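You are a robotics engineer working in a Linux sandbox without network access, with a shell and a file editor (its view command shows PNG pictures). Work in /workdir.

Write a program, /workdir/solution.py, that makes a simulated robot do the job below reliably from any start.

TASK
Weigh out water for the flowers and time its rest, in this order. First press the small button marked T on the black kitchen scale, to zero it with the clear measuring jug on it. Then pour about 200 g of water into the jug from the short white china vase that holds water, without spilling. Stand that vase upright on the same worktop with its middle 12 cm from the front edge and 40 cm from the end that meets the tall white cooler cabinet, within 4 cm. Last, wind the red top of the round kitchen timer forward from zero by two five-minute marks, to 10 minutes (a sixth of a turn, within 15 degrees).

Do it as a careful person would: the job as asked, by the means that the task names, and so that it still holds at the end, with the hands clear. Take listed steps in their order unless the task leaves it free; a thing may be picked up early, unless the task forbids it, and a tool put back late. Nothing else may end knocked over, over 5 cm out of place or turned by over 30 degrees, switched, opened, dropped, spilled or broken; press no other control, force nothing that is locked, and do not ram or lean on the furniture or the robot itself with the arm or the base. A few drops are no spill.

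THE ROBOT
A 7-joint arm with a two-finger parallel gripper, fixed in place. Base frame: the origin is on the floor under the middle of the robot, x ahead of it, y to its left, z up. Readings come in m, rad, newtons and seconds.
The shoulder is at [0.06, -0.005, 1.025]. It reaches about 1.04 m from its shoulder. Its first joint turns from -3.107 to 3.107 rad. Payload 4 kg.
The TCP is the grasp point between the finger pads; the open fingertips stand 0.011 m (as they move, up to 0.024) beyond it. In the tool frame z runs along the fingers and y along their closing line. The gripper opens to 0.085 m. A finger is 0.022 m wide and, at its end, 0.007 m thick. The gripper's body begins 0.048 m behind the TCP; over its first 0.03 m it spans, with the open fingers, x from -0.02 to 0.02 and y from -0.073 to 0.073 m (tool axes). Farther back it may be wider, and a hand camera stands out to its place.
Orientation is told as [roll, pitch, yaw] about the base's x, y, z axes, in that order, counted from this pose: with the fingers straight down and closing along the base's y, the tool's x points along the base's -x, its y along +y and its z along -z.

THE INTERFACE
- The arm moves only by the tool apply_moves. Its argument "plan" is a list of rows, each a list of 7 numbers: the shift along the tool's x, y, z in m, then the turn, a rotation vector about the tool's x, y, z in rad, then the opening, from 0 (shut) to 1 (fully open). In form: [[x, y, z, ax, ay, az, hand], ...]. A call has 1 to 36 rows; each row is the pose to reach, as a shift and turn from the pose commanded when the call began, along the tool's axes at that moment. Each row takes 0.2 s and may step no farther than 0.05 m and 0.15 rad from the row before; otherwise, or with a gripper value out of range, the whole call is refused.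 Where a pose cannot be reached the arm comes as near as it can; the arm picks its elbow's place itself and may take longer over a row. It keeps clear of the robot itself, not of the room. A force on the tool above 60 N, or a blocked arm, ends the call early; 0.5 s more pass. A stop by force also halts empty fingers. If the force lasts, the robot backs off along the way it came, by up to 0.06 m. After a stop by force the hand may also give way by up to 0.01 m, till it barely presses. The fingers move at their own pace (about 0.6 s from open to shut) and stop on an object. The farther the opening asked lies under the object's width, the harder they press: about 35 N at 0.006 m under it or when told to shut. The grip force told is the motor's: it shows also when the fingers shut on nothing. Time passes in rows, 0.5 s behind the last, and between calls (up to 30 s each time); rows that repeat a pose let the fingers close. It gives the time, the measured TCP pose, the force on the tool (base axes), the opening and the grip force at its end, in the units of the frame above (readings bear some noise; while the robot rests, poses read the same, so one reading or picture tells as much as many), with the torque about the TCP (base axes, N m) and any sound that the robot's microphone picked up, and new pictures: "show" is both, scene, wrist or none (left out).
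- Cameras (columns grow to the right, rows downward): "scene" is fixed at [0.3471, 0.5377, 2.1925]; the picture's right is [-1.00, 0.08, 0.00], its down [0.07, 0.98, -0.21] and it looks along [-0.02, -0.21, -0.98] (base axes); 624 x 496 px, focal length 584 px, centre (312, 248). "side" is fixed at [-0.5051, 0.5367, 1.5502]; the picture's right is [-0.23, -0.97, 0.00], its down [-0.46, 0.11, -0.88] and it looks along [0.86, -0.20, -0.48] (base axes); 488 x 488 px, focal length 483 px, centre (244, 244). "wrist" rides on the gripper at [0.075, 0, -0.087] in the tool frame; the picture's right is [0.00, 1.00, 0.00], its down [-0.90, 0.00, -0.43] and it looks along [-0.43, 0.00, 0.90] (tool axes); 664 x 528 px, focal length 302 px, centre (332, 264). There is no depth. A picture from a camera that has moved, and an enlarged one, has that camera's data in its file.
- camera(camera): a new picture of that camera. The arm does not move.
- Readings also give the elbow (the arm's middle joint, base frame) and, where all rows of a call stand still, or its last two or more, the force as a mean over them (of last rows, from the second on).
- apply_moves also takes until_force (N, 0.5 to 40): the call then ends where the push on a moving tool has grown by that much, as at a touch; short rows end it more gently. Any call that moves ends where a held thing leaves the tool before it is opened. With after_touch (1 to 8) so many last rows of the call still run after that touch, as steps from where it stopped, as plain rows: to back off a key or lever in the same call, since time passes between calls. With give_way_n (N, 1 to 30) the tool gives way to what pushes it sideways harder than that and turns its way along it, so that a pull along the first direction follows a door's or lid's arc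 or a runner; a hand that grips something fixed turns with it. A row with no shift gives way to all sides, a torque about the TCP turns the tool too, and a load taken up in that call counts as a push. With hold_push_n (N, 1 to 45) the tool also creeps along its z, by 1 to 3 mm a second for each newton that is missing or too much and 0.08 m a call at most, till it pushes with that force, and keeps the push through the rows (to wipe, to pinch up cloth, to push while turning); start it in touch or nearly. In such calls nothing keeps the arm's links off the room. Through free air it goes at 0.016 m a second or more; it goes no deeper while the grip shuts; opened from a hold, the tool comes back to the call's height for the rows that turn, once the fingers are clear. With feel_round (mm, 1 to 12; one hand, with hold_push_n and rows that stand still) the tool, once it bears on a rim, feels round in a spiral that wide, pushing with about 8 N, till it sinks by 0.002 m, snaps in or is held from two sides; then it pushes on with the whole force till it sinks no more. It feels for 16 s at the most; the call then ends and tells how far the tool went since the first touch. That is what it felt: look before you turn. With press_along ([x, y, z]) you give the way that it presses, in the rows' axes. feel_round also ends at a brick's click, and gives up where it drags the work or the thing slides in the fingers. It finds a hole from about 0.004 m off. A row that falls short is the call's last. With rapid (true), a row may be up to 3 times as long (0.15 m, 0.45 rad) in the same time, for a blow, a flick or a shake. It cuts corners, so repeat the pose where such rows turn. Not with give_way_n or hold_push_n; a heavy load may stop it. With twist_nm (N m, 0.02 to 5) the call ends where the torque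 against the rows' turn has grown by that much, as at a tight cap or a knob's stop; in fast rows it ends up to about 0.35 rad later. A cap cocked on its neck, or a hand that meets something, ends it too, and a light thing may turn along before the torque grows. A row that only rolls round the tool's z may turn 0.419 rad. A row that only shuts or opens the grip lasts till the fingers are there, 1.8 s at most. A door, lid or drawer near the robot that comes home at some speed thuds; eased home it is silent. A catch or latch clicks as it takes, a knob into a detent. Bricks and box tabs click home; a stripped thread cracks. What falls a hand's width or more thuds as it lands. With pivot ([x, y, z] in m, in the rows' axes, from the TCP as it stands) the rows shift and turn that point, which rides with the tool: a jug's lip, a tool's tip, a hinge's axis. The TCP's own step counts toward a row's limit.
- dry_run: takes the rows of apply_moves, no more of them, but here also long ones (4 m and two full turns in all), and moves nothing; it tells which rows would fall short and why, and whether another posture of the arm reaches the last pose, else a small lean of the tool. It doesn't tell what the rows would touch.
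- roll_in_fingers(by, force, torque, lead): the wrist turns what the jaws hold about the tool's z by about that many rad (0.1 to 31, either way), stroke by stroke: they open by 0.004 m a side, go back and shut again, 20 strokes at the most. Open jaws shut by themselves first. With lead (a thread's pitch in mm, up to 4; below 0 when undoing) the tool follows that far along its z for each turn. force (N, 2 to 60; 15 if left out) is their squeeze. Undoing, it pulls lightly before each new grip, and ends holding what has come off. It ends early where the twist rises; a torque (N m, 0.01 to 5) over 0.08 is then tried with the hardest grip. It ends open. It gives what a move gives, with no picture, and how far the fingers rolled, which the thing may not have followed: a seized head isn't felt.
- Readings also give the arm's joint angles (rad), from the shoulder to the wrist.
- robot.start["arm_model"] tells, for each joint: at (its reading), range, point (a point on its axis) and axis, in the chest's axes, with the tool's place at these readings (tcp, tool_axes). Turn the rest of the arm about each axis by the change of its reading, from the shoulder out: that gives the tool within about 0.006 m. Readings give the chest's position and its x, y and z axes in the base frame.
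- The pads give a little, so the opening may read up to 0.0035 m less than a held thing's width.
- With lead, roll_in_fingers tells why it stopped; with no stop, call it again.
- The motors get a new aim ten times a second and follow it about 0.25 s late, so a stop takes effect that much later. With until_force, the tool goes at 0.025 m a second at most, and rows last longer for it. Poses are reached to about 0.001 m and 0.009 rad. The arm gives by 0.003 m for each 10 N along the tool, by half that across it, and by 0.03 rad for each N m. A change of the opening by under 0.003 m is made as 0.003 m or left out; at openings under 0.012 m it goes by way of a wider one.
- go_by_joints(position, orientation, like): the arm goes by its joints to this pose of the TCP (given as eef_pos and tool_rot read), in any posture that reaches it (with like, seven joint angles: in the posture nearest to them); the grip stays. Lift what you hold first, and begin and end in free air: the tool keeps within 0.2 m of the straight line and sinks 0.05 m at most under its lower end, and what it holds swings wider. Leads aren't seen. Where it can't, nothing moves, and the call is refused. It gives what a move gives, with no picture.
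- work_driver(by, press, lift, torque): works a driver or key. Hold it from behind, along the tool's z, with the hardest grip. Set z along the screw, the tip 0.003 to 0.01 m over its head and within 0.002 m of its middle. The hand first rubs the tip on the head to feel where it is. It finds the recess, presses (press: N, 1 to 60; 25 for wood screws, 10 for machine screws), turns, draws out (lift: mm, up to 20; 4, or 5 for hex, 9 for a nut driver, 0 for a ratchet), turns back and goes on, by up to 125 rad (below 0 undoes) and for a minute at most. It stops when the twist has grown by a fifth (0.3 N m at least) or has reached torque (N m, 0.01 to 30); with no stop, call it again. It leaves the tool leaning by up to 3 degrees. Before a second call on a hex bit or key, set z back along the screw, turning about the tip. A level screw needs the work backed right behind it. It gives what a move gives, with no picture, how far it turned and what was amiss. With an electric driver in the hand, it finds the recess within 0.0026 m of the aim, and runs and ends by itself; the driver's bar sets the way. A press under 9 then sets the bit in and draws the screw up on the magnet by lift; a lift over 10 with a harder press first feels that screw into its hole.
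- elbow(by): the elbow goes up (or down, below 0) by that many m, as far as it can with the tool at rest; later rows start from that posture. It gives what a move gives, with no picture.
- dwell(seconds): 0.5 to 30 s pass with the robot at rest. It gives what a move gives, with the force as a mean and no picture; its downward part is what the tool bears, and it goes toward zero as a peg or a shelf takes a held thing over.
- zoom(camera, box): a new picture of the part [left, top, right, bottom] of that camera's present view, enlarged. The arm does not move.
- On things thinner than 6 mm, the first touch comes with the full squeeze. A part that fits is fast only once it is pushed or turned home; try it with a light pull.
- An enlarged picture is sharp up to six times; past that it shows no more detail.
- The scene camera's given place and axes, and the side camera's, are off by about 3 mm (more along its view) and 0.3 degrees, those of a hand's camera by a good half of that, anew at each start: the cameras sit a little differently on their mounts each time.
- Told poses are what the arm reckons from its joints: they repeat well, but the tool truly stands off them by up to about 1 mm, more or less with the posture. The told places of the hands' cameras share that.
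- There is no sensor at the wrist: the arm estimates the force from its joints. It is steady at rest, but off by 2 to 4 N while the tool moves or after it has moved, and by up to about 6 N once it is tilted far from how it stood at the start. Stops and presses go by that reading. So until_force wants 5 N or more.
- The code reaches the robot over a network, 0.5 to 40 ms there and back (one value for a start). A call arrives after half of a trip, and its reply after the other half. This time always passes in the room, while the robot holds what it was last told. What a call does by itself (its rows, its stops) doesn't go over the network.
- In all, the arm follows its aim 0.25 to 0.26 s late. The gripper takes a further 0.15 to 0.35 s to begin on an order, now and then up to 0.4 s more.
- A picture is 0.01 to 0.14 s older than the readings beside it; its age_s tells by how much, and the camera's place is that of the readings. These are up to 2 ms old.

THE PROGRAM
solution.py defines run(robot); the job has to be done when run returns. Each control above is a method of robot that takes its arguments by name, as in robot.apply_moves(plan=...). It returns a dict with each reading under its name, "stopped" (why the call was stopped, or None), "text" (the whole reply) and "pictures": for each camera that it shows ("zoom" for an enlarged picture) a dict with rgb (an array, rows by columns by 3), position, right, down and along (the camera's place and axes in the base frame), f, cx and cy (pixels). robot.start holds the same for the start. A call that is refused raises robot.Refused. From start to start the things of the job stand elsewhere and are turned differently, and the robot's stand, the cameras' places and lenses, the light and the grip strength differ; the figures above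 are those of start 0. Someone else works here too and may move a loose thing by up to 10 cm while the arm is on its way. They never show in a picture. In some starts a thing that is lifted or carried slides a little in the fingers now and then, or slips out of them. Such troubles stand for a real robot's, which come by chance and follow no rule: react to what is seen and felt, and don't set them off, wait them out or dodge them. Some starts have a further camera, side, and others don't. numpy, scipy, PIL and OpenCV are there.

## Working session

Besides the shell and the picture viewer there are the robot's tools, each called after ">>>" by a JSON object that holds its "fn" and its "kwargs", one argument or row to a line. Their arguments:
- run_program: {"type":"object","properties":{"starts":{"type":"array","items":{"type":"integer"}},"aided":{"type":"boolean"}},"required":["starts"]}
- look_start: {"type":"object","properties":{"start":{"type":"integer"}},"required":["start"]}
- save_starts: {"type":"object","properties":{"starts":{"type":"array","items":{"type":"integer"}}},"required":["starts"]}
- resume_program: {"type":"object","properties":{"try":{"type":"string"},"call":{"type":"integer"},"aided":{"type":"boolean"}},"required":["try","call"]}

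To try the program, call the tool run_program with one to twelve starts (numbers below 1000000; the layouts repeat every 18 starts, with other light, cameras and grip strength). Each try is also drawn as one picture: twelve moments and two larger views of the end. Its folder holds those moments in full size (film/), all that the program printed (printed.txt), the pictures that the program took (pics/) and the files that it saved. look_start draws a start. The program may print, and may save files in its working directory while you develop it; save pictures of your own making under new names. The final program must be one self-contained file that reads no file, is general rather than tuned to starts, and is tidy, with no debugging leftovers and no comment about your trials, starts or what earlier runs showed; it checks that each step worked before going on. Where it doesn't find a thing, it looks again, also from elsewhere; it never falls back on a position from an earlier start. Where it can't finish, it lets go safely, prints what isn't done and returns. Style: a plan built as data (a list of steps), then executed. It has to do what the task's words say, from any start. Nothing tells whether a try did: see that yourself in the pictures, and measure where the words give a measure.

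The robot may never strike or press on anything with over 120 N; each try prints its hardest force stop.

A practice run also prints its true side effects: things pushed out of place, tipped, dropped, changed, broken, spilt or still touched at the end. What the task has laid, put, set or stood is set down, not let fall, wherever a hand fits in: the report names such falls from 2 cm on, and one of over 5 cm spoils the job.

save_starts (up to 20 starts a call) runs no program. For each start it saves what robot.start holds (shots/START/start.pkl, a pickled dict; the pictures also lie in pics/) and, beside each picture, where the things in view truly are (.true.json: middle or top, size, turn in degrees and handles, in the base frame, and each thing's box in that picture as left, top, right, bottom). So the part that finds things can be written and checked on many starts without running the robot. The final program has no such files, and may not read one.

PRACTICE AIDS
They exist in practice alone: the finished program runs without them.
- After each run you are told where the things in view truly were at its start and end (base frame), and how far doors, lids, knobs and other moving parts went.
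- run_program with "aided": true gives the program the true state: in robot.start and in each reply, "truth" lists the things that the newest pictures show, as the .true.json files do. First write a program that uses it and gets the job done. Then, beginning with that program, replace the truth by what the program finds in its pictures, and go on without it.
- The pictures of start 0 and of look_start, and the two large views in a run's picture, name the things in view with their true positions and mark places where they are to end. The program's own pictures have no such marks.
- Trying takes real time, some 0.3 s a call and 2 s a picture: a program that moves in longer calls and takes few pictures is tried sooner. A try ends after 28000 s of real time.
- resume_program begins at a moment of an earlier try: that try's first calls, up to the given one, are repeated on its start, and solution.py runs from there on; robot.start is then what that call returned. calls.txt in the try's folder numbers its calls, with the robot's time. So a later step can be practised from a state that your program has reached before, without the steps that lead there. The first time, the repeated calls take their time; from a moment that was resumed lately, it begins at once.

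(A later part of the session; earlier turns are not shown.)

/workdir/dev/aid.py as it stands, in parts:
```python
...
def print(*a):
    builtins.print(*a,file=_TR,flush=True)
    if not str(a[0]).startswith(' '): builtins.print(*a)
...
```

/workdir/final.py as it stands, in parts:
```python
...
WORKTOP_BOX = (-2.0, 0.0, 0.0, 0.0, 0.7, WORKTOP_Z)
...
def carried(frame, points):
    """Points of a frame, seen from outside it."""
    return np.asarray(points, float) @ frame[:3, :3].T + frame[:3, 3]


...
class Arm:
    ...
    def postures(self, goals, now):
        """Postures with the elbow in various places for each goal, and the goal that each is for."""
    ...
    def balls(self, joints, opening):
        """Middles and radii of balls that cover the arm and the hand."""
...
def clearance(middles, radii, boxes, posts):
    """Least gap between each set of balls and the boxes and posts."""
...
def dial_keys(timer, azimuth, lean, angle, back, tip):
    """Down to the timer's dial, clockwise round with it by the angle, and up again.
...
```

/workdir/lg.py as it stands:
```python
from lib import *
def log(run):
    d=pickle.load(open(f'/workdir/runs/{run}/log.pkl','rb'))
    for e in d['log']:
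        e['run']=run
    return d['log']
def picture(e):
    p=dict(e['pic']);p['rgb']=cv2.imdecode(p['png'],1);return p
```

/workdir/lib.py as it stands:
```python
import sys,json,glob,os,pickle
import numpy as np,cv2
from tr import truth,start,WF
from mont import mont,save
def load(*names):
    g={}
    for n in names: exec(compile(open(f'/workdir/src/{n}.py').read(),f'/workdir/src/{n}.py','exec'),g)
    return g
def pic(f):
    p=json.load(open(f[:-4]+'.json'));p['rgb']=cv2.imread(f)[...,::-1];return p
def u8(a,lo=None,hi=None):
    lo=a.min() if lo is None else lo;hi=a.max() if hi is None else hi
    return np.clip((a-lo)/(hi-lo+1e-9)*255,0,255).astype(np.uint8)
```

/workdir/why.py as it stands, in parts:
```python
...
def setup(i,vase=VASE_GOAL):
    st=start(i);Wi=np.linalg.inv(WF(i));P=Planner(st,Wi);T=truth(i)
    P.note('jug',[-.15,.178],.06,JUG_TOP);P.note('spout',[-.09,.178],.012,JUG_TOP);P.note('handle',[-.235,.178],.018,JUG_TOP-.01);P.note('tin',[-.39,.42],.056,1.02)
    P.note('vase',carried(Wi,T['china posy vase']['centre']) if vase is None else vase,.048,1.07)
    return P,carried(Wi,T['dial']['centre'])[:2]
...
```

>>> {"fn": "run_program", "kwargs": {
  "starts": [14,21,33,13,29,30,34,35,37,42,58,59],
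  "aided": true
}}

```text
start 14: the program ran to its end; ended at 164 s after 109 calls; force stops 0; side effects: none; picture: runs/012_start14/film.png
truly, at the start (base frame, m): kitchen scale tare button middle [0.715, 0.354, 0.929], slid to -0.0 (shut 0.0, open 0.002); china posy vase middle [0.301, 0.398, 0.99], turned -141.0 degrees; measuring jug middle [0.645, 0.458, 1.0], turned -180.0 degrees; right sink unit worktop top [0.432, 0.588, 0.91], turned 0.0 degrees; dial middle [0.322, 0.78, 0.958], turned to 0.0 degrees (shut 0.0, open 355.0)
truly, at the end (base frame, m): kitchen scale tare button middle [0.715, 0.354, 0.929], slid to -0.0 (shut 0.0, open 0.002); china posy vase middle [0.411, 0.403, 0.99], turned -142.0 degrees; measuring jug middle [0.645, 0.458, 1.0], turned -180.0 degrees; right sink unit worktop top [0.432, 0.588, 0.91], turned 0.0 degrees; dial middle [0.322, 0.78, 0.958], turned to 0.0 degrees (shut 0.0, open 355.0); lid middle [0.42, 0.7, 0.998], turned 0.0 degrees; flower food tin middle [0.42, 0.7, 0.95], turned 0.0 degrees; sponge middle [0.22, 0.74, 0.926]; kitchen timer middle [0.322, 0.78, 0.927], turned 94.0 degrees; teaspoon middle [0.13, 0.6, 0.917], turned -180.0 degrees; kettle switch middle [0.578, 0.756, 0.948], turned to 0.0 degrees (shut 0.0, open 14.0); top sink unit drawer middle [0.489, 0.525, 0.787], slid to 0.0 (shut 0.0, open 0.475); kettle base plug middle [0.545, 0.886, 1.08], turned 0.0 degrees; kitchen scale middle [0.66, 0.44, 0.919], turned 0.0 degrees; kettle lid middle [0.688, 0.752, 1.125], turned to -0.0 degrees (shut 0.0, open 82.0); kettle middle [0.673, 0.728, 1.024], turned -120.0 degrees
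truly, parts that move: kitchen scale tare button slides from 0 (shut) to 2 (open) mm: -0 at the start, -0 to 2 on the way, -0 at the end; dial turns from 0 (shut) to 355 (open) degrees: 0 at the start, 0 to 0 on the way, 0 at the end; kettle lid turns from 0 (shut) to 82 (open) degrees: -0 at the start, -0 to -0 on the way, -0 at the end; top sink unit drawer slides from 0 (shut) to 475 (open) mm: 0 at the start, 0 to 0 on the way, 0 at the end; second sink unit drawer slides from 0 (shut) to 475 (open) mm: 0 at the start, 0 to 0 on the way, 0 at the end; kettle switch turns from 0 (shut) to 14 (open) degrees: 0 at the start, 0 to 0 on the way, 0 at the end
The scale shows 199 g.
The vase stands 0.3 cm from its place.
Could not wind the timer: there is no clear way for the arm.
Could not wind the timer: there is no clear way for the arm.
Could not wind the timer: there is no clear way for the arm.
Could not wind the timer: there is no clear way for the arm.
Could not wind the timer: there is no clear way for the arm.
Not done: wind the timer.

start 21: the program ran to its end; ended at 186 s after 121 calls; force stops 0; side effects: none; picture: runs/012_start21/film.png
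truly, at the start (base frame, m): kitchen scale tare button middle [0.544, 0.098, 0.929], slid to -0.0 (shut 0.0, open 0.002); china posy vase middle [0.288, 0.472, 0.99], turned -32.0 degrees; measuring jug middle [0.568, 0.221, 1.0], turned 135.0 degrees; right sink unit worktop top [0.509, 0.464, 0.91], turned -45.0 degrees; dial middle [0.317, 0.793, 0.958], turned to 0.0 degrees (shut 0.0, open 355.0); kitchen scale middle [0.566, 0.198, 0.919], turned -45.0 degrees; kettle middle [0.779, 0.392, 1.024], turned -165.0 degrees; top sink unit drawer middle [0.504, 0.379, 0.787], slid to 0.0 (shut 0.0, open 0.475)
truly, at the end (base frame, m): kitchen scale tare button middle [0.544, 0.098, 0.929], slid to -0.0 (shut 0.0, open 0.002); china posy vase middle [0.36, 0.344, 0.99], turned -30.0 degrees; measuring jug middle [0.568, 0.221, 1.0], turned 135.0 degrees; right sink unit worktop top [0.509, 0.464, 0.91], turned -45.0 degrees; dial middle [0.316, 0.795, 0.958], turned to 62.1 degrees (shut 0.0, open 355.0); teaspoon middle [0.304, 0.686, 0.917], turned 135.0 degrees; kitchen timer middle [0.316, 0.795, 0.927], turned -62.0 degrees; sponge middle [0.467, 0.721, 0.926]; tap spout middle [0.149, 1.054, 1.182], turned to 0.0 degrees (shut 0.0, open 60.0); lid middle [0.58, 0.552, 0.998], turned -45.0 degrees
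truly, parts that move: kitchen scale tare button slides from 0 (shut) to 2 (open) mm: -0 at the start, -0 to 1.7 on the way, -0 at the end; dial turns from 0 (shut) to 355 (open) degrees: 0 at the start, 0 to 63.5 on the way, 62.1 at the end; top sink unit drawer slides from 0 (shut) to 475 (open) mm: 0 at the start, 0 to 0 on the way, 0 at the end; second sink unit drawer slides from 0 (shut) to 475 (open) mm: 0 at the start, 0 to 0 on the way, 0 at the end; tap lever turns from 0 (shut) to 40 (open) degrees: -0 at the start, -0 to -0 on the way, -0 at the end; tap spout turns from 0 (shut) to 60 (open) degrees: 0 at the start, 0 to 0 on the way, 0 at the end
The scale shows 201 g.
The vase stands 0.3 cm from its place.
Could not wind the timer: a move fell short.
The timer's dial is wound by 62 degrees.
The job is done.

start 33: the program ran to its end; ended at 190 s after 116 calls; force stops 0; side effects: none; picture: runs/012_start33/film.png
truly, at the start (base frame, m): kitchen scale tare button middle [0.544, 0.098, 0.929], slid to -0.0 (shut 0.0, open 0.002); china posy vase middle [0.301, 0.486, 0.99], turned 169.0 degrees; measuring jug middle [0.568, 0.221, 1.0], turned 135.0 degrees; right sink unit worktop top [0.509, 0.464, 0.91], turned -45.0 degrees; dial middle [0.349, 0.796, 0.958], turned to 0.0 degrees (shut 0.0, open 355.0); kitchen scale middle [0.566, 0.198, 0.919], turned -45.0 degrees; flower cooler door middle [0.824, -0.261, 0.956], turned to 0.0 degrees (shut 0.0, open 112.0)
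truly, at the end (base frame, m): kitchen scale tare button middle [0.544, 0.098, 0.929], slid to -0.0 (shut 0.0, open 0.002); china posy vase middle [0.362, 0.343, 0.99], turned -160.0 degrees; measuring jug middle [0.568, 0.221, 1.0], turned 135.0 degrees; right sink unit worktop top [0.509, 0.464, 0.91], turned -45.0 degrees; dial middle [0.348, 0.8, 0.958], turned to 58.0 degrees (shut 0.0, open 355.0); teaspoon middle [0.304, 0.686, 0.917], turned 135.0 degrees; kitchen timer middle [0.348, 0.8, 0.927], turned -7.0 degrees; sponge middle [0.467, 0.721, 0.926]; lid middle [0.58, 0.552, 0.998], turned -45.0 degrees; flower food tin middle [0.58, 0.552, 0.95], turned -45.0 degrees; top sink unit drawer middle [0.504, 0.379, 0.787], slid to 0.0 (shut 0.0, open 0.475)
truly, parts that move: kitchen scale tare button slides from 0 (shut) to 2 (open) mm: -0 at the start, -0 to 1.7 on the way, -0 at the end; dial turns from 0 (shut) to 355 (open) degrees: 0 at the start, 0 to 59.5 on the way, 58 at the end; flower cooler door turns from 0 (shut) to 112 (open) degrees: 0 at the start, 0 to 0 on the way, 0 at the end; kettle lid turns from 0 (shut) to 82 (open) degrees: -0 at the start, -0 to -0 on the way, -0 at the end; top sink unit drawer slides from 0 (shut) to 475 (open) mm: 0 at the start, 0 to 0 on the way, 0 at the end; kettle switch turns from 0 (shut) to 14 (open) degrees: 0 at the start, 0 to 0 on the way, 0 at the end; second sink unit drawer slides from 0 (shut) to 475 (open) mm: 0 at the start, 0 to 0 on the way, 0 at the end; tap lever turns from 0 (shut) to 40 (open) degrees: -0 at the start, -0 to -0 on the way, -0 at the end
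The scale shows 197 g.
The vase stands 0.4 cm from its place.
The timer's dial is wound by 58 degrees.
The job is done.

start 13: the program ran to its end; ended at 182 s after 105 calls; force stops 0; side effects: none; picture: runs/012_start13/film.png
truly, at the start (base frame, m): kitchen scale tare button middle [0.508, 0.134, 0.929], slid to -0.0 (shut 0.0, open 0.002); china posy vase middle [0.243, 0.535, 0.99], turned -40.0 degrees; measuring jug middle [0.533, 0.256, 1.0], turned 135.0 degrees; right sink unit worktop top [0.474, 0.499, 0.91], turned -45.0 degrees; dial middle [0.518, 0.455, 0.958], turned to 0.0 degrees (shut 0.0, open 355.0); kitchen scale middle [0.53, 0.233, 0.919], turned -45.0 degrees; kitchen timer middle [0.518, 0.455, 0.927], turned 73.0 degrees
truly, at the end (base frame, m): kitchen scale tare button middle [0.508, 0.134, 0.929], slid to -0.0 (shut 0.0, open 0.002); china posy vase middle [0.326, 0.383, 0.99], turned -11.0 degrees; measuring jug middle [0.533, 0.256, 1.0], turned 135.0 degrees; right sink unit worktop top [0.474, 0.499, 0.91], turned -45.0 degrees; dial middle [0.519, 0.456, 0.958], turned to 60.3 degrees (shut 0.0, open 355.0); kitchen timer middle [0.519, 0.456, 0.927], turned 73.0 degrees; kitchen scale middle [0.53, 0.233, 0.919], turned -45.0 degrees; lid middle [0.544, 0.587, 0.998], turned -45.0 degrees; kettle lid middle [0.771, 0.435, 1.125], turned to -0.0 degrees (shut 0.0, open 82.0); flower food tin middle [0.544, 0.587, 0.95], turned -45.0 degrees; kettle middle [0.744, 0.428, 1.024], turned -165.0 degrees; kettle switch middle [0.695, 0.515, 0.948], turned to 0.0 degrees (shut 0.0, open 14.0); top sink unit drawer middle [0.469, 0.414, 0.787], slid to 0.0 (shut 0.0, open 0.475); kettle base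 middle [0.774, 0.436, 0.921], turned -165.0 degrees; kettle base plug middle [0.764, 0.63, 1.08], turned -45.0 degrees
truly, parts that move: kitchen scale tare button slides from 0 (shut) to 2 (open) mm: -0 at the start, -0 to 1.8 on the way, -0 at the end; dial turns from 0 (shut) to 355 (open) degrees: 0 at the start, 0 to 61.8 on the way, 60.3 at the end; kettle lid turns from 0 (shut) to 82 (open) degrees: -0 at the start, -0 to -0 on the way, -0 at the end; top sink unit drawer slides from 0 (shut) to 475 (open) mm: 0 at the start, 0 to 0 on the way, 0 at the end; kettle switch turns from 0 (shut) to 14 (open) degrees: 0 at the start, 0 to 0 on the way, 0 at the end; second sink unit drawer slides from 0 (shut) to 475 (open) mm: 0 at the start, 0 to 0 on the way, 0 at the end
The scale shows 198 g.
The vase stands 0.2 cm from its place.
The timer's dial is wound by 60 degrees.
The job is done.

start 29: the program ran to its end; ended at 160 s after 102 calls; force stops 0; side effects: none; picture: runs/012_start29/film.png
truly, at the start (base frame, m): kitchen scale tare button middle [0.544, 0.098, 0.929], slid to -0.0 (shut 0.0, open 0.002); china posy vase middle [0.3, 0.453, 0.99], turned 45.0 degrees; measuring jug middle [0.568, 0.221, 1.0], turned 135.0 degrees; right sink unit worktop top [0.509, 0.464, 0.91], turned -45.0 degrees; dial middle [0.193, 0.542, 0.958], turned to 0.0 degrees (shut 0.0, open 355.0); kitchen scale middle [0.566, 0.198, 0.919], turned -45.0 degrees; kettle lid middle [0.806, 0.399, 1.125], turned to -0.0 degrees (shut 0.0, open 82.0)
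truly, at the end (base frame, m): kitchen scale tare button middle [0.544, 0.098, 0.929], slid to -0.0 (shut 0.0, open 0.002); china posy vase middle [0.361, 0.347, 0.99], turned 44.0 degrees; measuring jug middle [0.568, 0.221, 1.0], turned 135.0 degrees; right sink unit worktop top [0.509, 0.464, 0.91], turned -45.0 degrees; dial middle [0.193, 0.542, 0.958], turned to 60.8 degrees (shut 0.0, open 355.0); kitchen timer middle [0.193, 0.542, 0.927], turned -111.0 degrees
truly, parts that move: kitchen scale tare button slides from 0 (shut) to 2 (open) mm: -0 at the start, -0 to 1.7 on the way, -0 at the end; dial turns from 0 (shut) to 355 (open) degrees: 0 at the start, 0 to 61.8 on the way, 60.8 at the end; kettle lid turns from 0 (shut) to 82 (open) degrees: -0 at the start, -0 to -0 on the way, -0 at the end; top sink unit drawer slides from 0 (shut) to 475 (open) mm: 0 at the start, 0 to 0 on the way, 0 at the end; second sink unit drawer slides from 0 (shut) to 475 (open) mm: 0 at the start, 0 to 0 on the way, 0 at the end
The scale shows 200 g.
The vase stands 0.1 cm from its place.
The timer's dial is wound by 61 degrees.
The job is done.

start 30: the program ran to its end; ended at 194 s after 115 calls; force stops 0; side effects: none; picture: runs/012_start30/film.png
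truly, at the start (base frame, m): kitchen scale tare button middle [0.098, -0.473, 0.929], slid to -0.0 (shut 0.0, open 0.002); china posy vase middle [0.517, -0.279, 0.99], turned 147.0 degrees; measuring jug middle [0.221, -0.497, 1.0], turned 45.0 degrees; right sink unit worktop top [0.464, -0.439, 0.91], turned -135.0 degrees; dial middle [0.595, -0.17, 0.958], turned to 0.0 degrees (shut 0.0, open 355.0); kitchen timer middle [0.595, -0.17, 0.927], turned 45.0 degrees; teaspoon middle [0.686, -0.233, 0.917], turned 45.0 degrees
truly, at the end (base frame, m): kitchen scale tare button middle [0.098, -0.473, 0.929], slid to -0.0 (shut 0.0, open 0.002); china posy vase middle [0.346, -0.291, 0.99], turned -97.0 degrees; measuring jug middle [0.221, -0.497, 1.0], turned 45.0 degrees; right sink unit worktop top [0.464, -0.439, 0.91], turned -135.0 degrees; dial middle [0.597, -0.17, 0.958], turned to 61.3 degrees (shut 0.0, open 355.0); kitchen timer middle [0.597, -0.17, 0.927], turned 45.0 degrees; teaspoon middle [0.686, -0.233, 0.917], turned 45.0 degrees
truly, parts that move: kitchen scale tare button slides from 0 (shut) to 2 (open) mm: -0 at the start, -0 to 1.7 on the way, -0 at the end; dial turns from 0 (shut) to 355 (open) degrees: 0 at the start, 0 to 62.3 on the way, 61.3 at the end; top sink unit drawer slides from 0 (shut) to 475 (open) mm: 0 at the start, 0 to 0 on the way, 0 at the end; kettle lid turns from 0 (shut) to 82 (open) degrees: -0 at the start, -0 to -0 on the way, -0 at the end; kettle switch turns from 0 (shut) to 14 (open) degrees: 0 at the start, 0 to 0 on the way, 0 at the end
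The scale shows 203 g.
The vase stands 0.1 cm from its place.
The timer's dial is wound by 61 degrees.
The job is done.

start 34: the program ran to its end; ended at 162 s after 101 calls; force stops 0; side effects: none; picture: runs/012_start34/film.png
truly, at the start (base frame, m): kitchen scale tare button middle [0.404, -0.315, 0.929], slid to -0.0 (shut 0.0, open 0.002); china posy vase middle [0.461, 0.103, 0.99], turned -175.0 degrees; measuring jug middle [0.508, -0.245, 1.0], turned 90.0 degrees; right sink unit worktop top [0.638, -0.032, 0.91], turned -90.0 degrees; dial middle [0.656, 0.138, 0.958], turned to 0.0 degrees (shut 0.0, open 355.0); kitchen scale middle [0.49, -0.26, 0.919], turned -90.0 degrees; kitchen timer middle [0.656, 0.138, 0.927], turned 128.0 degrees; top sink unit drawer middle [0.575, -0.089, 0.787], slid to 0.0 (shut 0.0, open 0.475); lid middle [0.75, -0.02, 0.998], turned -90.0 degrees; flower food tin middle [0.75, -0.02, 0.95], turned -90.0 degrees
truly, at the end (base frame, m): kitchen scale tare button middle [0.404, -0.315, 0.929], slid to -0.0 (shut 0.0, open 0.002); china posy vase middle [0.449, -0.011, 0.99], turned -154.0 degrees; measuring jug middle [0.508, -0.245, 1.0], turned 90.0 degrees; right sink unit worktop top [0.638, -0.032, 0.91], turned -90.0 degrees; dial middle [0.659, 0.138, 0.958], turned to 58.8 degrees (shut 0.0, open 355.0); kitchen timer middle [0.659, 0.138, 0.927], turned 127.0 degrees; teaspoon middle [0.65, 0.27, 0.917], turned 90.0 degrees; lid middle [0.75, -0.02, 0.998], turned -90.0 degrees; flower food tin middle [0.75, -0.02, 0.95], turned -90.0 degrees; sponge middle [0.79, 0.18, 0.926]; top sink unit drawer middle [0.575, -0.089, 0.787], slid to 0.0 (shut 0.0, open 0.475)
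truly, parts that move: kitchen scale tare button slides from 0 (shut) to 2 (open) mm: -0 at the start, -0 to 1.8 on the way, -0 at the end; dial turns from 0 (shut) to 355 (open) degrees: 0 at the start, 0 to 59.8 on the way, 58.8 at the end; top sink unit drawer slides from 0 (shut) to 475 (open) mm: 0 at the start, 0 to 0 on the way, 0 at the end; kettle lid turns from 0 (shut) to 82 (open) degrees: -0 at the start, -0 to -0 on the way, -0 at the end; kettle switch turns from 0 (shut) to 14 (open) degrees: 0 at the start, 0 to 0 on the way, 0 at the end; second sink unit drawer slides from 0 (shut) to 475 (open) mm: 0 at the start, 0 to 0 on the way, 0 at the end
The scale shows 196 g.
The vase stands 0.1 cm from its place.
The timer's dial is wound by 59 degrees.
The job is done.

start 35: the program ran to its end; ended at 174 s after 104 calls; force stops 0; side effects: none; picture: runs/012_start35/film.png
truly, at the start (base frame, m): kitchen scale tare button middle [0.544, 0.098, 0.929], slid to -0.0 (shut 0.0, open 0.002); china posy vase middle [0.296, 0.475, 0.99], turned -98.0 degrees; measuring jug middle [0.568, 0.221, 1.0], turned 135.0 degrees; right sink unit worktop top [0.509, 0.464, 0.91], turned -45.0 degrees; dial middle [0.158, 0.544, 0.958], turned to 0.0 degrees (shut 0.0, open 355.0); kitchen scale middle [0.566, 0.198, 0.919], turned -45.0 degrees; flower cooler door middle [0.824, -0.261, 0.956], turned to 0.0 degrees (shut 0.0, open 112.0)
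truly, at the end (base frame, m): kitchen scale tare button middle [0.544, 0.098, 0.929], slid to -0.0 (shut 0.0, open 0.002); china posy vase middle [0.361, 0.347, 0.99], turned -69.0 degrees; measuring jug middle [0.568, 0.221, 1.0], turned 135.0 degrees; right sink unit worktop top [0.509, 0.464, 0.91], turned -45.0 degrees; dial middle [0.158, 0.544, 0.958], turned to 60.6 degrees (shut 0.0, open 355.0); kitchen timer middle [0.158, 0.544, 0.927], turned 47.0 degrees
truly, parts that move: kitchen scale tare button slides from 0 (shut) to 2 (open) mm: -0 at the start, -0 to 1.7 on the way, -0 at the end; dial turns from 0 (shut) to 355 (open) degrees: 0 at the start, 0 to 61.7 on the way, 60.6 at the end; flower cooler door turns from 0 (shut) to 112 (open) degrees: 0 at the start, 0 to 0 on the way, 0 at the end; top sink unit drawer slides from 0 (shut) to 475 (open) mm: 0 at the start, 0 to 0 on the way, 0 at the end; kettle lid turns from 0 (shut) to 82 (open) degrees: -0 at the start, -0 to -0 on the way, -0 at the end; kettle switch turns from 0 (shut) to 14 (open) degrees: 0 at the start, 0 to 0 on the way, 0 at the end; second sink unit drawer slides from 0 (shut) to 475 (open) mm: 0 at the start, 0 to 0 on the way, 0 at the end
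The scale shows 198 g.
The vase stands 0.1 cm from its place.
The timer's dial is wound by 61 degrees.
The job is done.

start 37: the program ran to its end; ended at 182 s after 107 calls; force stops 0; side effects: none; picture: runs/012_start37/film.png
truly, at the start (base frame, m): kitchen scale tare button middle [0.508, 0.063, 0.929], slid to -0.0 (shut 0.0, open 0.002); china posy vase middle [0.299, 0.459, 0.99], turned 110.0 degrees; measuring jug middle [0.533, 0.186, 1.0], turned 135.0 degrees; right sink unit worktop top [0.474, 0.428, 0.91], turned -45.0 degrees; dial middle [0.115, 0.46, 0.958], turned to 0.0 degrees (shut 0.0, open 355.0); kitchen scale middle [0.53, 0.163, 0.919], turned -45.0 degrees; kettle lid middle [0.771, 0.364, 1.125], turned to -0.0 degrees (shut 0.0, open 82.0); kettle middle [0.744, 0.357, 1.024], turned -165.0 degrees
truly, at the end (base frame, m): kitchen scale tare button middle [0.508, 0.063, 0.929], slid to -0.0 (shut 0.0, open 0.002); china posy vase middle [0.323, 0.31, 0.99], turned -158.0 degrees; measuring jug middle [0.533, 0.186, 1.0], turned 135.0 degrees; right sink unit worktop top [0.474, 0.428, 0.91], turned -45.0 degrees; dial middle [0.115, 0.46, 0.958], turned to 60.7 degrees (shut 0.0, open 355.0); kitchen timer middle [0.115, 0.46, 0.927], turned 11.0 degrees
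truly, parts that move: kitchen scale tare button slides from 0 (shut) to 2 (open) mm: -0 at the start, -0 to 1.7 on the way, -0 at the end; dial turns from 0 (shut) to 355 (open) degrees: 0 at the start, 0 to 61.9 on the way, 60.7 at the end; kettle lid turns from 0 (shut) to 82 (open) degrees: -0 at the start, -0 to -0 on the way, -0 at the end; top sink unit drawer slides from 0 (shut) to 475 (open) mm: 0 at the start, 0 to 0 on the way, 0 at the end; kettle switch turns from 0 (shut) to 14 (open) degrees: 0 at the start, 0 to 0 on the way, 0 at the end
The scale shows 205 g.
The vase stands 0.2 cm from its place.
The timer's dial is wound by 61 degrees.
The job is done.

start 42: the program ran to its end; ended at 169 s after 102 calls; force stops 0; side effects: none; picture: runs/012_start42/film.png
truly, at the start (base frame, m): kitchen scale tare button middle [0.579, 0.063, 0.929], slid to -0.0 (shut 0.0, open 0.002); china posy vase middle [0.356, 0.431, 0.99], turned -124.0 degrees; measuring jug middle [0.603, 0.186, 1.0], turned 135.0 degrees; right sink unit worktop top [0.545, 0.428, 0.91], turned -45.0 degrees; dial middle [0.274, 0.616, 0.958], turned to 0.0 degrees (shut 0.0, open 355.0); kitchen scale middle [0.601, 0.163, 0.919], turned -45.0 degrees
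truly, at the end (base frame, m): kitchen scale tare button middle [0.579, 0.063, 0.929], slid to -0.0 (shut 0.0, open 0.002); china posy vase middle [0.397, 0.312, 0.99], turned -91.0 degrees; measuring jug middle [0.603, 0.186, 1.0], turned 135.0 degrees; right sink unit worktop top [0.545, 0.428, 0.91], turned -45.0 degrees; dial middle [0.275, 0.618, 0.958], turned to 60.6 degrees (shut 0.0, open 355.0); kitchen timer middle [0.275, 0.618, 0.927], turned -136.0 degrees; teaspoon middle [0.339, 0.651, 0.917], turned 135.0 degrees; lid middle [0.615, 0.516, 0.998], turned -45.0 degrees; sponge middle [0.502, 0.686, 0.926]; flower food tin middle [0.615, 0.516, 0.95], turned -45.0 degrees
truly, parts that move: kitchen scale tare button slides from 0 (shut) to 2 (open) mm: -0 at the start, -0 to 1.8 on the way, -0 at the end; dial turns from 0 (shut) to 355 (open) degrees: 0 at the start, 0 to 62.3 on the way, 60.6 at the end; top sink unit drawer slides from 0 (shut) to 475 (open) mm: 0 at the start, 0 to 0 on the way, 0 at the end; kettle lid turns from 0 (shut) to 82 (open) degrees: -0 at the start, -0 to -0 on the way, -0 at the end; second sink unit drawer slides from 0 (shut) to 475 (open) mm: 0 at the start, 0 to 0 on the way, 0 at the end
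The scale shows 202 g.
The vase stands 0.1 cm from its place.
The timer's dial is wound by 61 degrees.
The job is done.

start 58: the program ran to its end; ended at 163 s after 106 calls; force stops 0; side effects: none; picture: runs/012_start58/film.png
truly, at the start (base frame, m): kitchen scale tare button middle [0.544, 0.098, 0.929], slid to -0.0 (shut 0.0, open 0.002); china posy vase middle [0.287, 0.426, 0.99], turned 145.0 degrees; measuring jug middle [0.568, 0.221, 1.0], turned 135.0 degrees; right sink unit worktop top [0.509, 0.464, 0.91], turned -45.0 degrees; dial middle [0.243, 0.59, 0.958], turned to 0.0 degrees (shut 0.0, open 355.0); kitchen scale middle [0.566, 0.198, 0.919], turned -45.0 degrees; kettle lid middle [0.806, 0.399, 1.125], turned to -0.0 degrees (shut 0.0, open 82.0)
truly, at the end (base frame, m): kitchen scale tare button middle [0.544, 0.098, 0.929], slid to -0.0 (shut 0.0, open 0.002); china posy vase middle [0.362, 0.346, 0.99], turned 148.0 degrees; measuring jug middle [0.568, 0.221, 1.0], turned 135.0 degrees; right sink unit worktop top [0.509, 0.464, 0.91], turned -45.0 degrees; dial middle [0.243, 0.591, 0.958], turned to 60.6 degrees (shut 0.0, open 355.0); kitchen timer middle [0.243, 0.591, 0.927], turned 123.0 degrees; teaspoon middle [0.304, 0.686, 0.917], turned 135.0 degrees
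truly, parts that move: kitchen scale tare button slides from 0 (shut) to 2 (open) mm: -0 at the start, -0 to 1.7 on the way, -0 at the end; dial turns from 0 (shut) to 355 (open) degrees: 0 at the start, 0 to 62 on the way, 60.6 at the end; kettle lid turns from 0 (shut) to 82 (open) degrees: -0 at the start, -0 to -0 on the way, -0 at the end; top sink unit drawer slides from 0 (shut) to 475 (open) mm: 0 at the start, 0 to 0 on the way, 0 at the end; kettle switch turns from 0 (shut) to 14 (open) degrees: 0 at the start, 0 to 0 on the way, 0 at the end; second sink unit drawer slides from 0 (shut) to 475 (open) mm: 0 at the start, 0 to 0 on the way, 0 at the end
The scale shows 197 g.
The vase stands 0.1 cm from its place.
The timer's dial is wound by 61 degrees.
The job is done.

start 59: the program ran to its end; ended at 174 s after 105 calls; force stops 0; side effects: none; picture: runs/012_start59/film.png
truly, at the start (base frame, m): kitchen scale tare button middle [0.579, 0.063, 0.929], slid to -0.0 (shut 0.0, open 0.002); china posy vase middle [0.32, 0.383, 0.99], turned -44.0 degrees; measuring jug middle [0.603, 0.186, 1.0], turned 135.0 degrees; right sink unit worktop top [0.545, 0.428, 0.91], turned -45.0 degrees; dial middle [0.187, 0.507, 0.958], turned to 0.0 degrees (shut 0.0, open 355.0); kitchen scale middle [0.601, 0.163, 0.919], turned -45.0 degrees; flower cooler door middle [0.86, -0.297, 0.956], turned to 0.0 degrees (shut 0.0, open 112.0)
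truly, at the end (base frame, m): kitchen scale tare button middle [0.579, 0.063, 0.929], slid to -0.0 (shut 0.0, open 0.002); china posy vase middle [0.398, 0.313, 0.99], turned -38.0 degrees; measuring jug middle [0.603, 0.186, 1.0], turned 135.0 degrees; right sink unit worktop top [0.545, 0.428, 0.91], turned -45.0 degrees; dial middle [0.187, 0.507, 0.958], turned to 60.7 degrees (shut 0.0, open 355.0); kitchen timer middle [0.187, 0.507, 0.927], turned 137.0 degrees
truly, parts that move: kitchen scale tare button slides from 0 (shut) to 2 (open) mm: -0 at the start, -0 to 1.7 on the way, -0 at the end; dial turns from 0 (shut) to 355 (open) degrees: 0 at the start, 0 to 61.8 on the way, 60.7 at the end; flower cooler door turns from 0 (shut) to 112 (open) degrees: 0 at the start, 0 to 0 on the way, 0 at the end; kettle lid turns from 0 (shut) to 82 (open) degrees: -0 at the start, -0 to -0 on the way, -0 at the end; top sink unit drawer slides from 0 (shut) to 475 (open) mm: 0 at the start, 0 to 0 on the way, 0 at the end; kettle switch turns from 0 (shut) to 14 (open) degrees: 0 at the start, 0 to 0 on the way, 0 at the end; second sink unit drawer slides from 0 (shut) to 475 (open) mm: 0 at the start, 0 to 0 on the way, 0 at the end
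The scale shows 197 g.
The vase stands 0.3 cm from its place.
The timer's dial is wound by 61 degrees.
The job is done.
```

```bash
cd /workdir && tail -12 runs/012_start14/trace.txt | cut -c1-200; echo; grep -B16 -A8 "fell short" runs/012_start21/trace.txt | cut -c1-200; for s in 14 21 33 13 29 30 34 35 37 42 58 59; do echo -n "$s: "; grep -E "in hand|display.*[0-9]$" runs/012_start$s/trace.txt | awk '/in hand/{for(i=1;i<=NF;i++)if($i=="tilt")t=$(i+1)} /display/{if($3>0&&n<3){printf "%s@%s ",$3,t;n++}}'; grep "held depth" runs/012_start$s/trace.txt | tail -1; done
```

```text
   way None cost 0.39 own 0.31 of 90 planned q [ 0.57  0.38 -0.55  1.42 -0.2   0.79  0.65]
     find timer wrist [-0.488  0.5  ] 
     dial -0.0 true now 0.0
Could not wind the timer: there is no clear way for the arm.
  #105 apply_moves t=162.9 tcp [-0.488  0.279  1.125] w 0.0851 F [ 1.7 -1.1 -3. ] T [0.45 0.28 0.15] q [ 0.57  0.39 -0.55  1.41 -0.2   0.8   0.65]  
     find timer scene [-0.488  0.5  ] 
  #107 go_by_joints t=164.1 tcp [-0.488  0.279  1.125] w 0.0851 F [ 1.4 -1.2 -3. ] T [0.46 0.24 0.13] q [ 0.57  0.39 -0.55  1.41 -0.2   0.8   0.65]  
   way None cost 0.39 own 0.31 of 90 planned q [ 0.57  0.38 -0.55  1.42 -0.2   0.79  0.65]
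     find timer wrist [-0.488  0.5  ] 
     dial -0.0 true now 0.0
Could not wind the timer: there is no clear way for the arm.
Not done: wind the timer.

  #101 go_by_joints t=150.0 tcp [-0.501  0.205  1.154] w 0.0851 F [ 2.9 -1.2 -2.6] T [ 0.16  0.48 -0.05] q [ 0.71  0.36 -0.22  1.17 -0.24  1.3   0.37]  
  #102 go_by_joints t=152.2 tcp [-0.636  0.213  1.125] w 0.0851 F [ 3.4  0.2 -2.5] T [0.14 0.34 0.22] q [ 0.63  0.43 -0.56  1.36 -0.29  0.9   0.86]  
   way None cost 0.72 own 0.39 of 82 planned q [ 0.63  0.43 -0.57  1.36 -0.29  0.89  0.86]
     find timer wrist [-0.7468  0.4047] 
     dial -0.0 true now 0.0
  #105 go_by_joints t=162.1 tcp [-0.707  0.383  1.126] w 0.0851 F [ 4.6  1.6 -3.2] T [0.02 0.34 0.57] q [ 0.9   0.78 -0.17  0.92 -0.82  0.89  1.23]  
   way (120, 58, 62, 0, 0) cost 1.82 own 1.16 of 147 planned q [ 0.9   0.77 -0.16  0.93 -0.83  0.88  1.24]
     find timer wrist [-0.7468  0.4047] 
  #107 apply_moves t=164.3 tcp [-0.707  0.383  0.988] w 0.0851 F [ 4.   1.2 -4. ] T [0.03 0.33 0.39] q [ 0.82  0.9  -0.31  1.15 -0.96  0.64  1.58]  
     find timer wrist [-0.7468  0.4047] 
  #109 apply_moves t=167.4 tcp [-0.74   0.401  0.966] w 0.0851 F [ 4.4  1.5 -5.1] T [0.24 0.53 0.43] q [ 0.89  0.99 -0.29  1.04 -0.93  0.62  1.53]  
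  #110 apply_moves t=168.5 tcp [-0.74   0.401  0.966] w 0.0611 F [ 4.4  1.3 -4.6] T [0.26 0.45 0.39] q [ 0.89  0.99 -0.29  1.05 -0.93  0.62  1.54]  
  #111 apply_moves t=170.3 tcp [-0.74   0.401  0.965] w 0.0611 F [ 3.4 -3.8 12.4] T [0.17 0.62 0.42] q [ 0.88  0.99 -0.32  1.06 -0.95  0.6   1.57]  
  #112 apply_moves t=175.4 tcp [-0.748  0.398  0.963] w 0.0611 F [ 2.2 -1.2 12.5] T [ 0.1  -0.42  0.27] q [ 1.2   1.01 -0.6   1.16 -1.37 -0.92  1.4 ]  
  #113 apply_moves t=177.6 tcp [-0.747  0.398  0.963] w 0.0851 F [ 3.6  1.4 -5.3] T [ 0.21 -0.13  0.3 ] q [ 1.2   1.01 -0.6   1.16 -1.37 -0.92  1.4 ]  
  #114 apply_moves t=180.3 tcp [-0.747  0.359  1.103] w 0.0851 F [ 5.  -0.5 -4.4] T [ 0.28 -0.24  0.48] q [ 1.2   0.81 -0.7   1.09 -1.62 -1.03  1.7 ]  
Could not wind the timer: a move fell short.
  #115 apply_moves t=181.0 tcp [-0.747  0.359  1.103] w 0.0851 F [ 5.2 -0.6 -4.6] T [ 0.29 -0.23  0.51] q [ 1.2   0.81 -0.7   1.09 -1.62 -1.03  1.7 ]  
  #116 apply_moves t=182.2 tcp [-0.748  0.36   1.125] w 0.0851 F [ 5.2 -0.2 -4.6] T [ 0.32 -0.19  0.46] q [ 1.2   0.8  -0.72  1.04 -1.65 -1.06  1.76]  
  #117 apply_moves t=182.9 tcp [-0.748  0.36   1.124] w 0.0851 F [ 5.2 -0.1 -4.7] T [ 0.33 -0.2   0.47] q [ 1.2   0.8  -0.72  1.04 -1.65 -1.06  1.76]  
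     find timer scene [-0.7489  0.4054] 
  #119 go_by_joints t=185.8 tcp [-0.748  0.184  1.125] w 0.0851 F [ 4.9 -0.1 -1.7] T [-0.02  0.31  0.35] q [ 1.18  0.61 -0.9   1.22 -2.   -1.31  1.81]  
   way None cost 0.53 own 0.31 of 80 planned q [ 1.18  0.6  -0.89  1.22 -2.01 -1.31  1.81]
     find timer wrist [-0.7489  0.4054] 
     dial -62.1 true now 62.1
14: 72@67 159@72 170@72      held depth 0.0259 turned 7.6
21: 57@66 153@72 160@72      held depth 0.0305 turned 1.0
33: 54@66 143@71 190@74      held depth 0.0165 turned 3.1
13: 57@66 143@71 191@74      held depth 0.0301 turned 0.2
29: 57@66 142@71 195@74      held depth 0.0295 turned 0.8
30: 63@66 158@72 169@72      held depth 0.0226 turned 0.4
34: 61@66 150@72 192@74      held depth 0.0161 turned 1.4
35: 55@66 140@71 194@74      held depth 0.0303 turned 0.1
37: 58@66 142@71 195@75      held depth 0.0304 turned 0.7
42: 52@66 141@71 196@75      held depth 0.0250 turned 2.2
58: 54@66 144@71 192@74      held depth 0.0224 turned 0.2
59: 71@67 159@72 171@72      held depth 0.0234 turned 0.1
```

```bash
cd /workdir && sed -n '112,116p' runs/012_start21/calls.txt | cut -c1-400; grep -n "way (" runs/012_start14/trace.txt | tail -3; grep -E "^  #9[0-9]" runs/012_start14/trace.txt | head -4 | cut -c1-200
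```

```text
112 175.4 s apply_moves
113 177.6 s apply_moves
114 180.3 s apply_moves
115 181.0 s apply_moves
116 182.2 s apply_moves
11:   way (270, 60, 40) cost 1.87 own 0.80 of 74 planned q [ 0.2   0.56 -0.05  1.08 -0.53  1.05 -0.6 ]
  #90 apply_moves t=144.0 tcp [-0.488  0.279  1.125] w 0.0851 F [ 1.8 -1.  -2.8] T [0.42 0.28 0.17] q [ 0.57  0.39 -0.55  1.41 -0.2   0.8   0.65]  
  #92 go_by_joints t=145.1 tcp [-0.488  0.279  1.125] w 0.0851 F [ 1.5 -0.9 -2.9] T [0.42 0.26 0.15] q [ 0.57  0.39 -0.55  1.41 -0.2   0.8   0.65]  
  #95 apply_moves t=150.1 tcp [-0.488  0.279  1.125] w 0.0851 F [ 1.5 -1.  -2.9] T [0.42 0.25 0.14] q [ 0.57  0.39 -0.55  1.41 -0.2   0.8   0.65]  
  #97 go_by_joints t=151.3 tcp [-0.488  0.279  1.125] w 0.0851 F [ 1.7 -1.  -2.7] T [0.41 0.27 0.15] q [ 0.57  0.39 -0.55  1.41 -0.2   0.8   0.65]  
```

View /workdir/runs/012_start21/film.png

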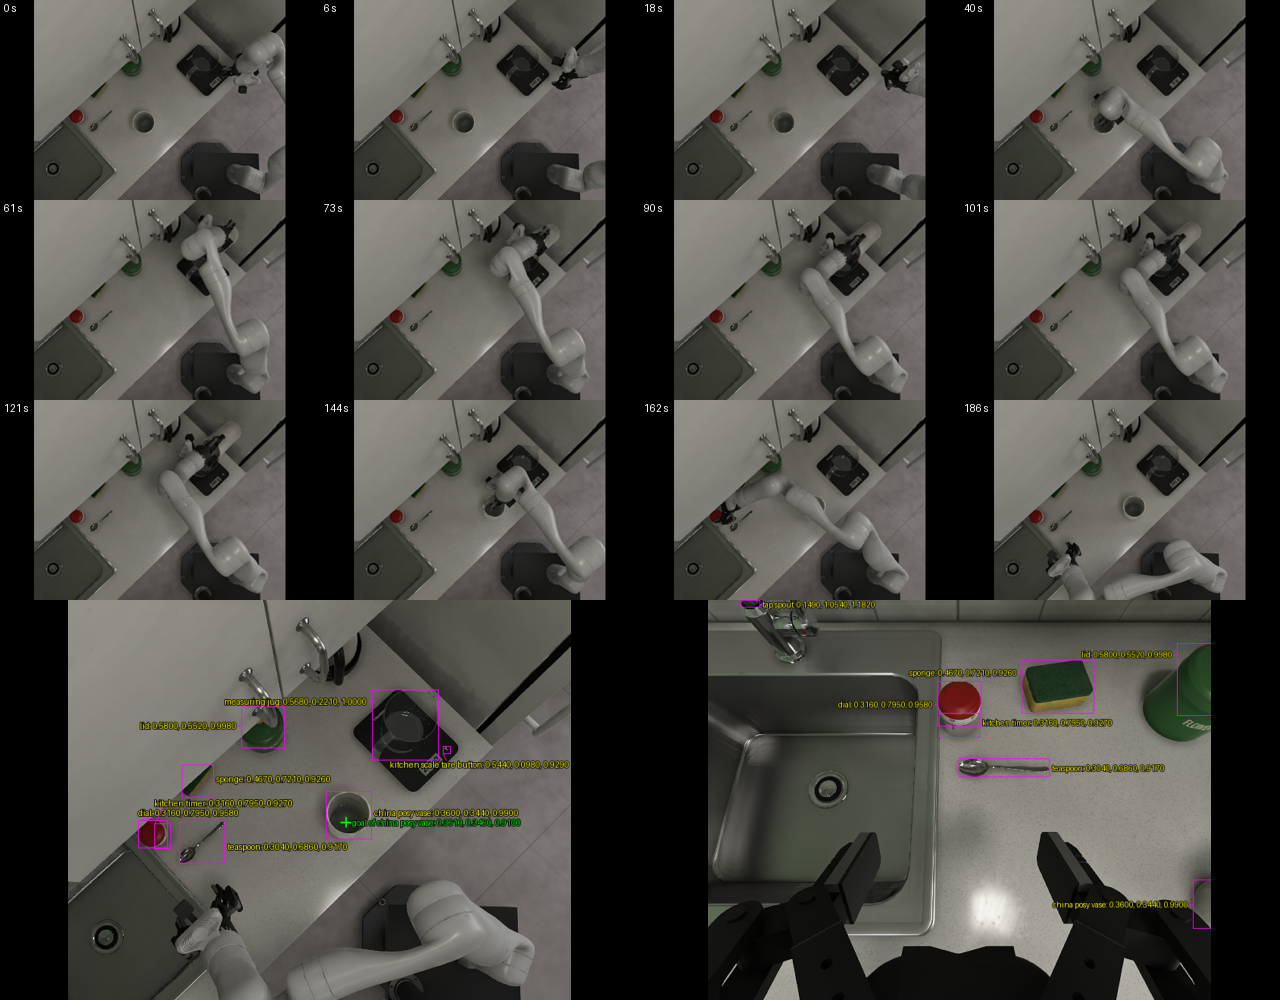

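```bash
cd /workdir && cat > t.py <<'E'
from why import *
from lg import *
L=log('012_start14');A=L[-1]['all'];Wi=np.linalg.inv(L[-1]['to_base'])
for n in A:
    if any(k in n for k in('lid','tin','sponge','spoon','timer','dial')): print(n,carried(Wi,A[n]['centre']).round(3).tolist(),A[n].get('size'),A[n].get('foot_top_z'),A[n].get('yaw'))
P,t=setup(14);q0=np.array([0,.4,0,1.2,0,1.5,0])
for op in(.085,.076):
  for lean in (30,40,50,58,66):
    row=[]
    for az in range(0,150,10):
        K=dial_keys(t,az,lean,0,0,0)[2];q,_=P.arm.postures(np.array([K]),q0)
        if not len(q): row.append('   . ');continue
        m,r=P.arm.balls(q,op);g=clearance(m,r,[*P.boxes.values(),WORKTOP_BOX],P.posts.values())
        row.append('%4.0f%s'%(1000*g.max(),'*' if q[g.argmax(),3]<.35 else ' '))
    print(op,lean,''.join(row))
cv2.imwrite('v/a.png',picture(L[-1])['rgb'][...,::-1]);cv2.imwrite('v/b.png',picture(L[-2])['rgb'][...,::-1])
E
python3 t.py
```

```text
dial [-0.488, 0.5, 0.958] None None None
kettle lid [-0.122, 0.472, 1.125] None None None
lid [-0.39, 0.42, 0.998] [0.112, 0.112, 0.044] [0.976, 1.02] 0.0
flower food tin [-0.39, 0.42, 0.95] [0.106, 0.106, 0.08] [0.91, 0.99] 0.0
teaspoon [-0.68, 0.32, 0.917] [0.14, 0.029, 0.014] [0.91, 0.924] -180.0
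sponge [-0.59, 0.46, 0.926] None None None
kitchen timer [-0.488, 0.5, 0.927] [0.062, 0.062, 0.034] [0.91, 0.944] 94.0
0.085 30    .    .    .    .   12    5   -4  -10  -14  -13  -10    .    .    .    . 
0.085 40    .    .    .   21   14    7   -1  -10  -17  -20  -19  -21  -32*   .    . 
0.085 50    .    .   27   21   16    8    2   -9  -19  -22  -22  -22  -32    .    . 
0.085 58    .    .   28   22   17    9    3   -8  -20  -22  -22  -30  -35  -42*   . 
0.085 66    .   18*  18   18   17   10    3   -7  -20  -22  -22  -34  -44  -44    . 
0.076 30    .    .    .    .   15    5   -4  -10  -14  -13  -10    .    .    .    . 
0.076 40    .    .    .   24   17   10   -1  -10  -17  -20  -19  -21  -32*   .    . 
0.076 50    .    .   29   24   19   12    2   -9  -19  -22  -22  -22  -32    .    . 
0.076 58    .    .   29   24   20   13    5   -8  -20  -22  -22  -30  -35  -42*   . 
0.076 66    .   18*  18   18   18   13    7   -7  -20  -22  -22  -34  -44  -44    . 
```

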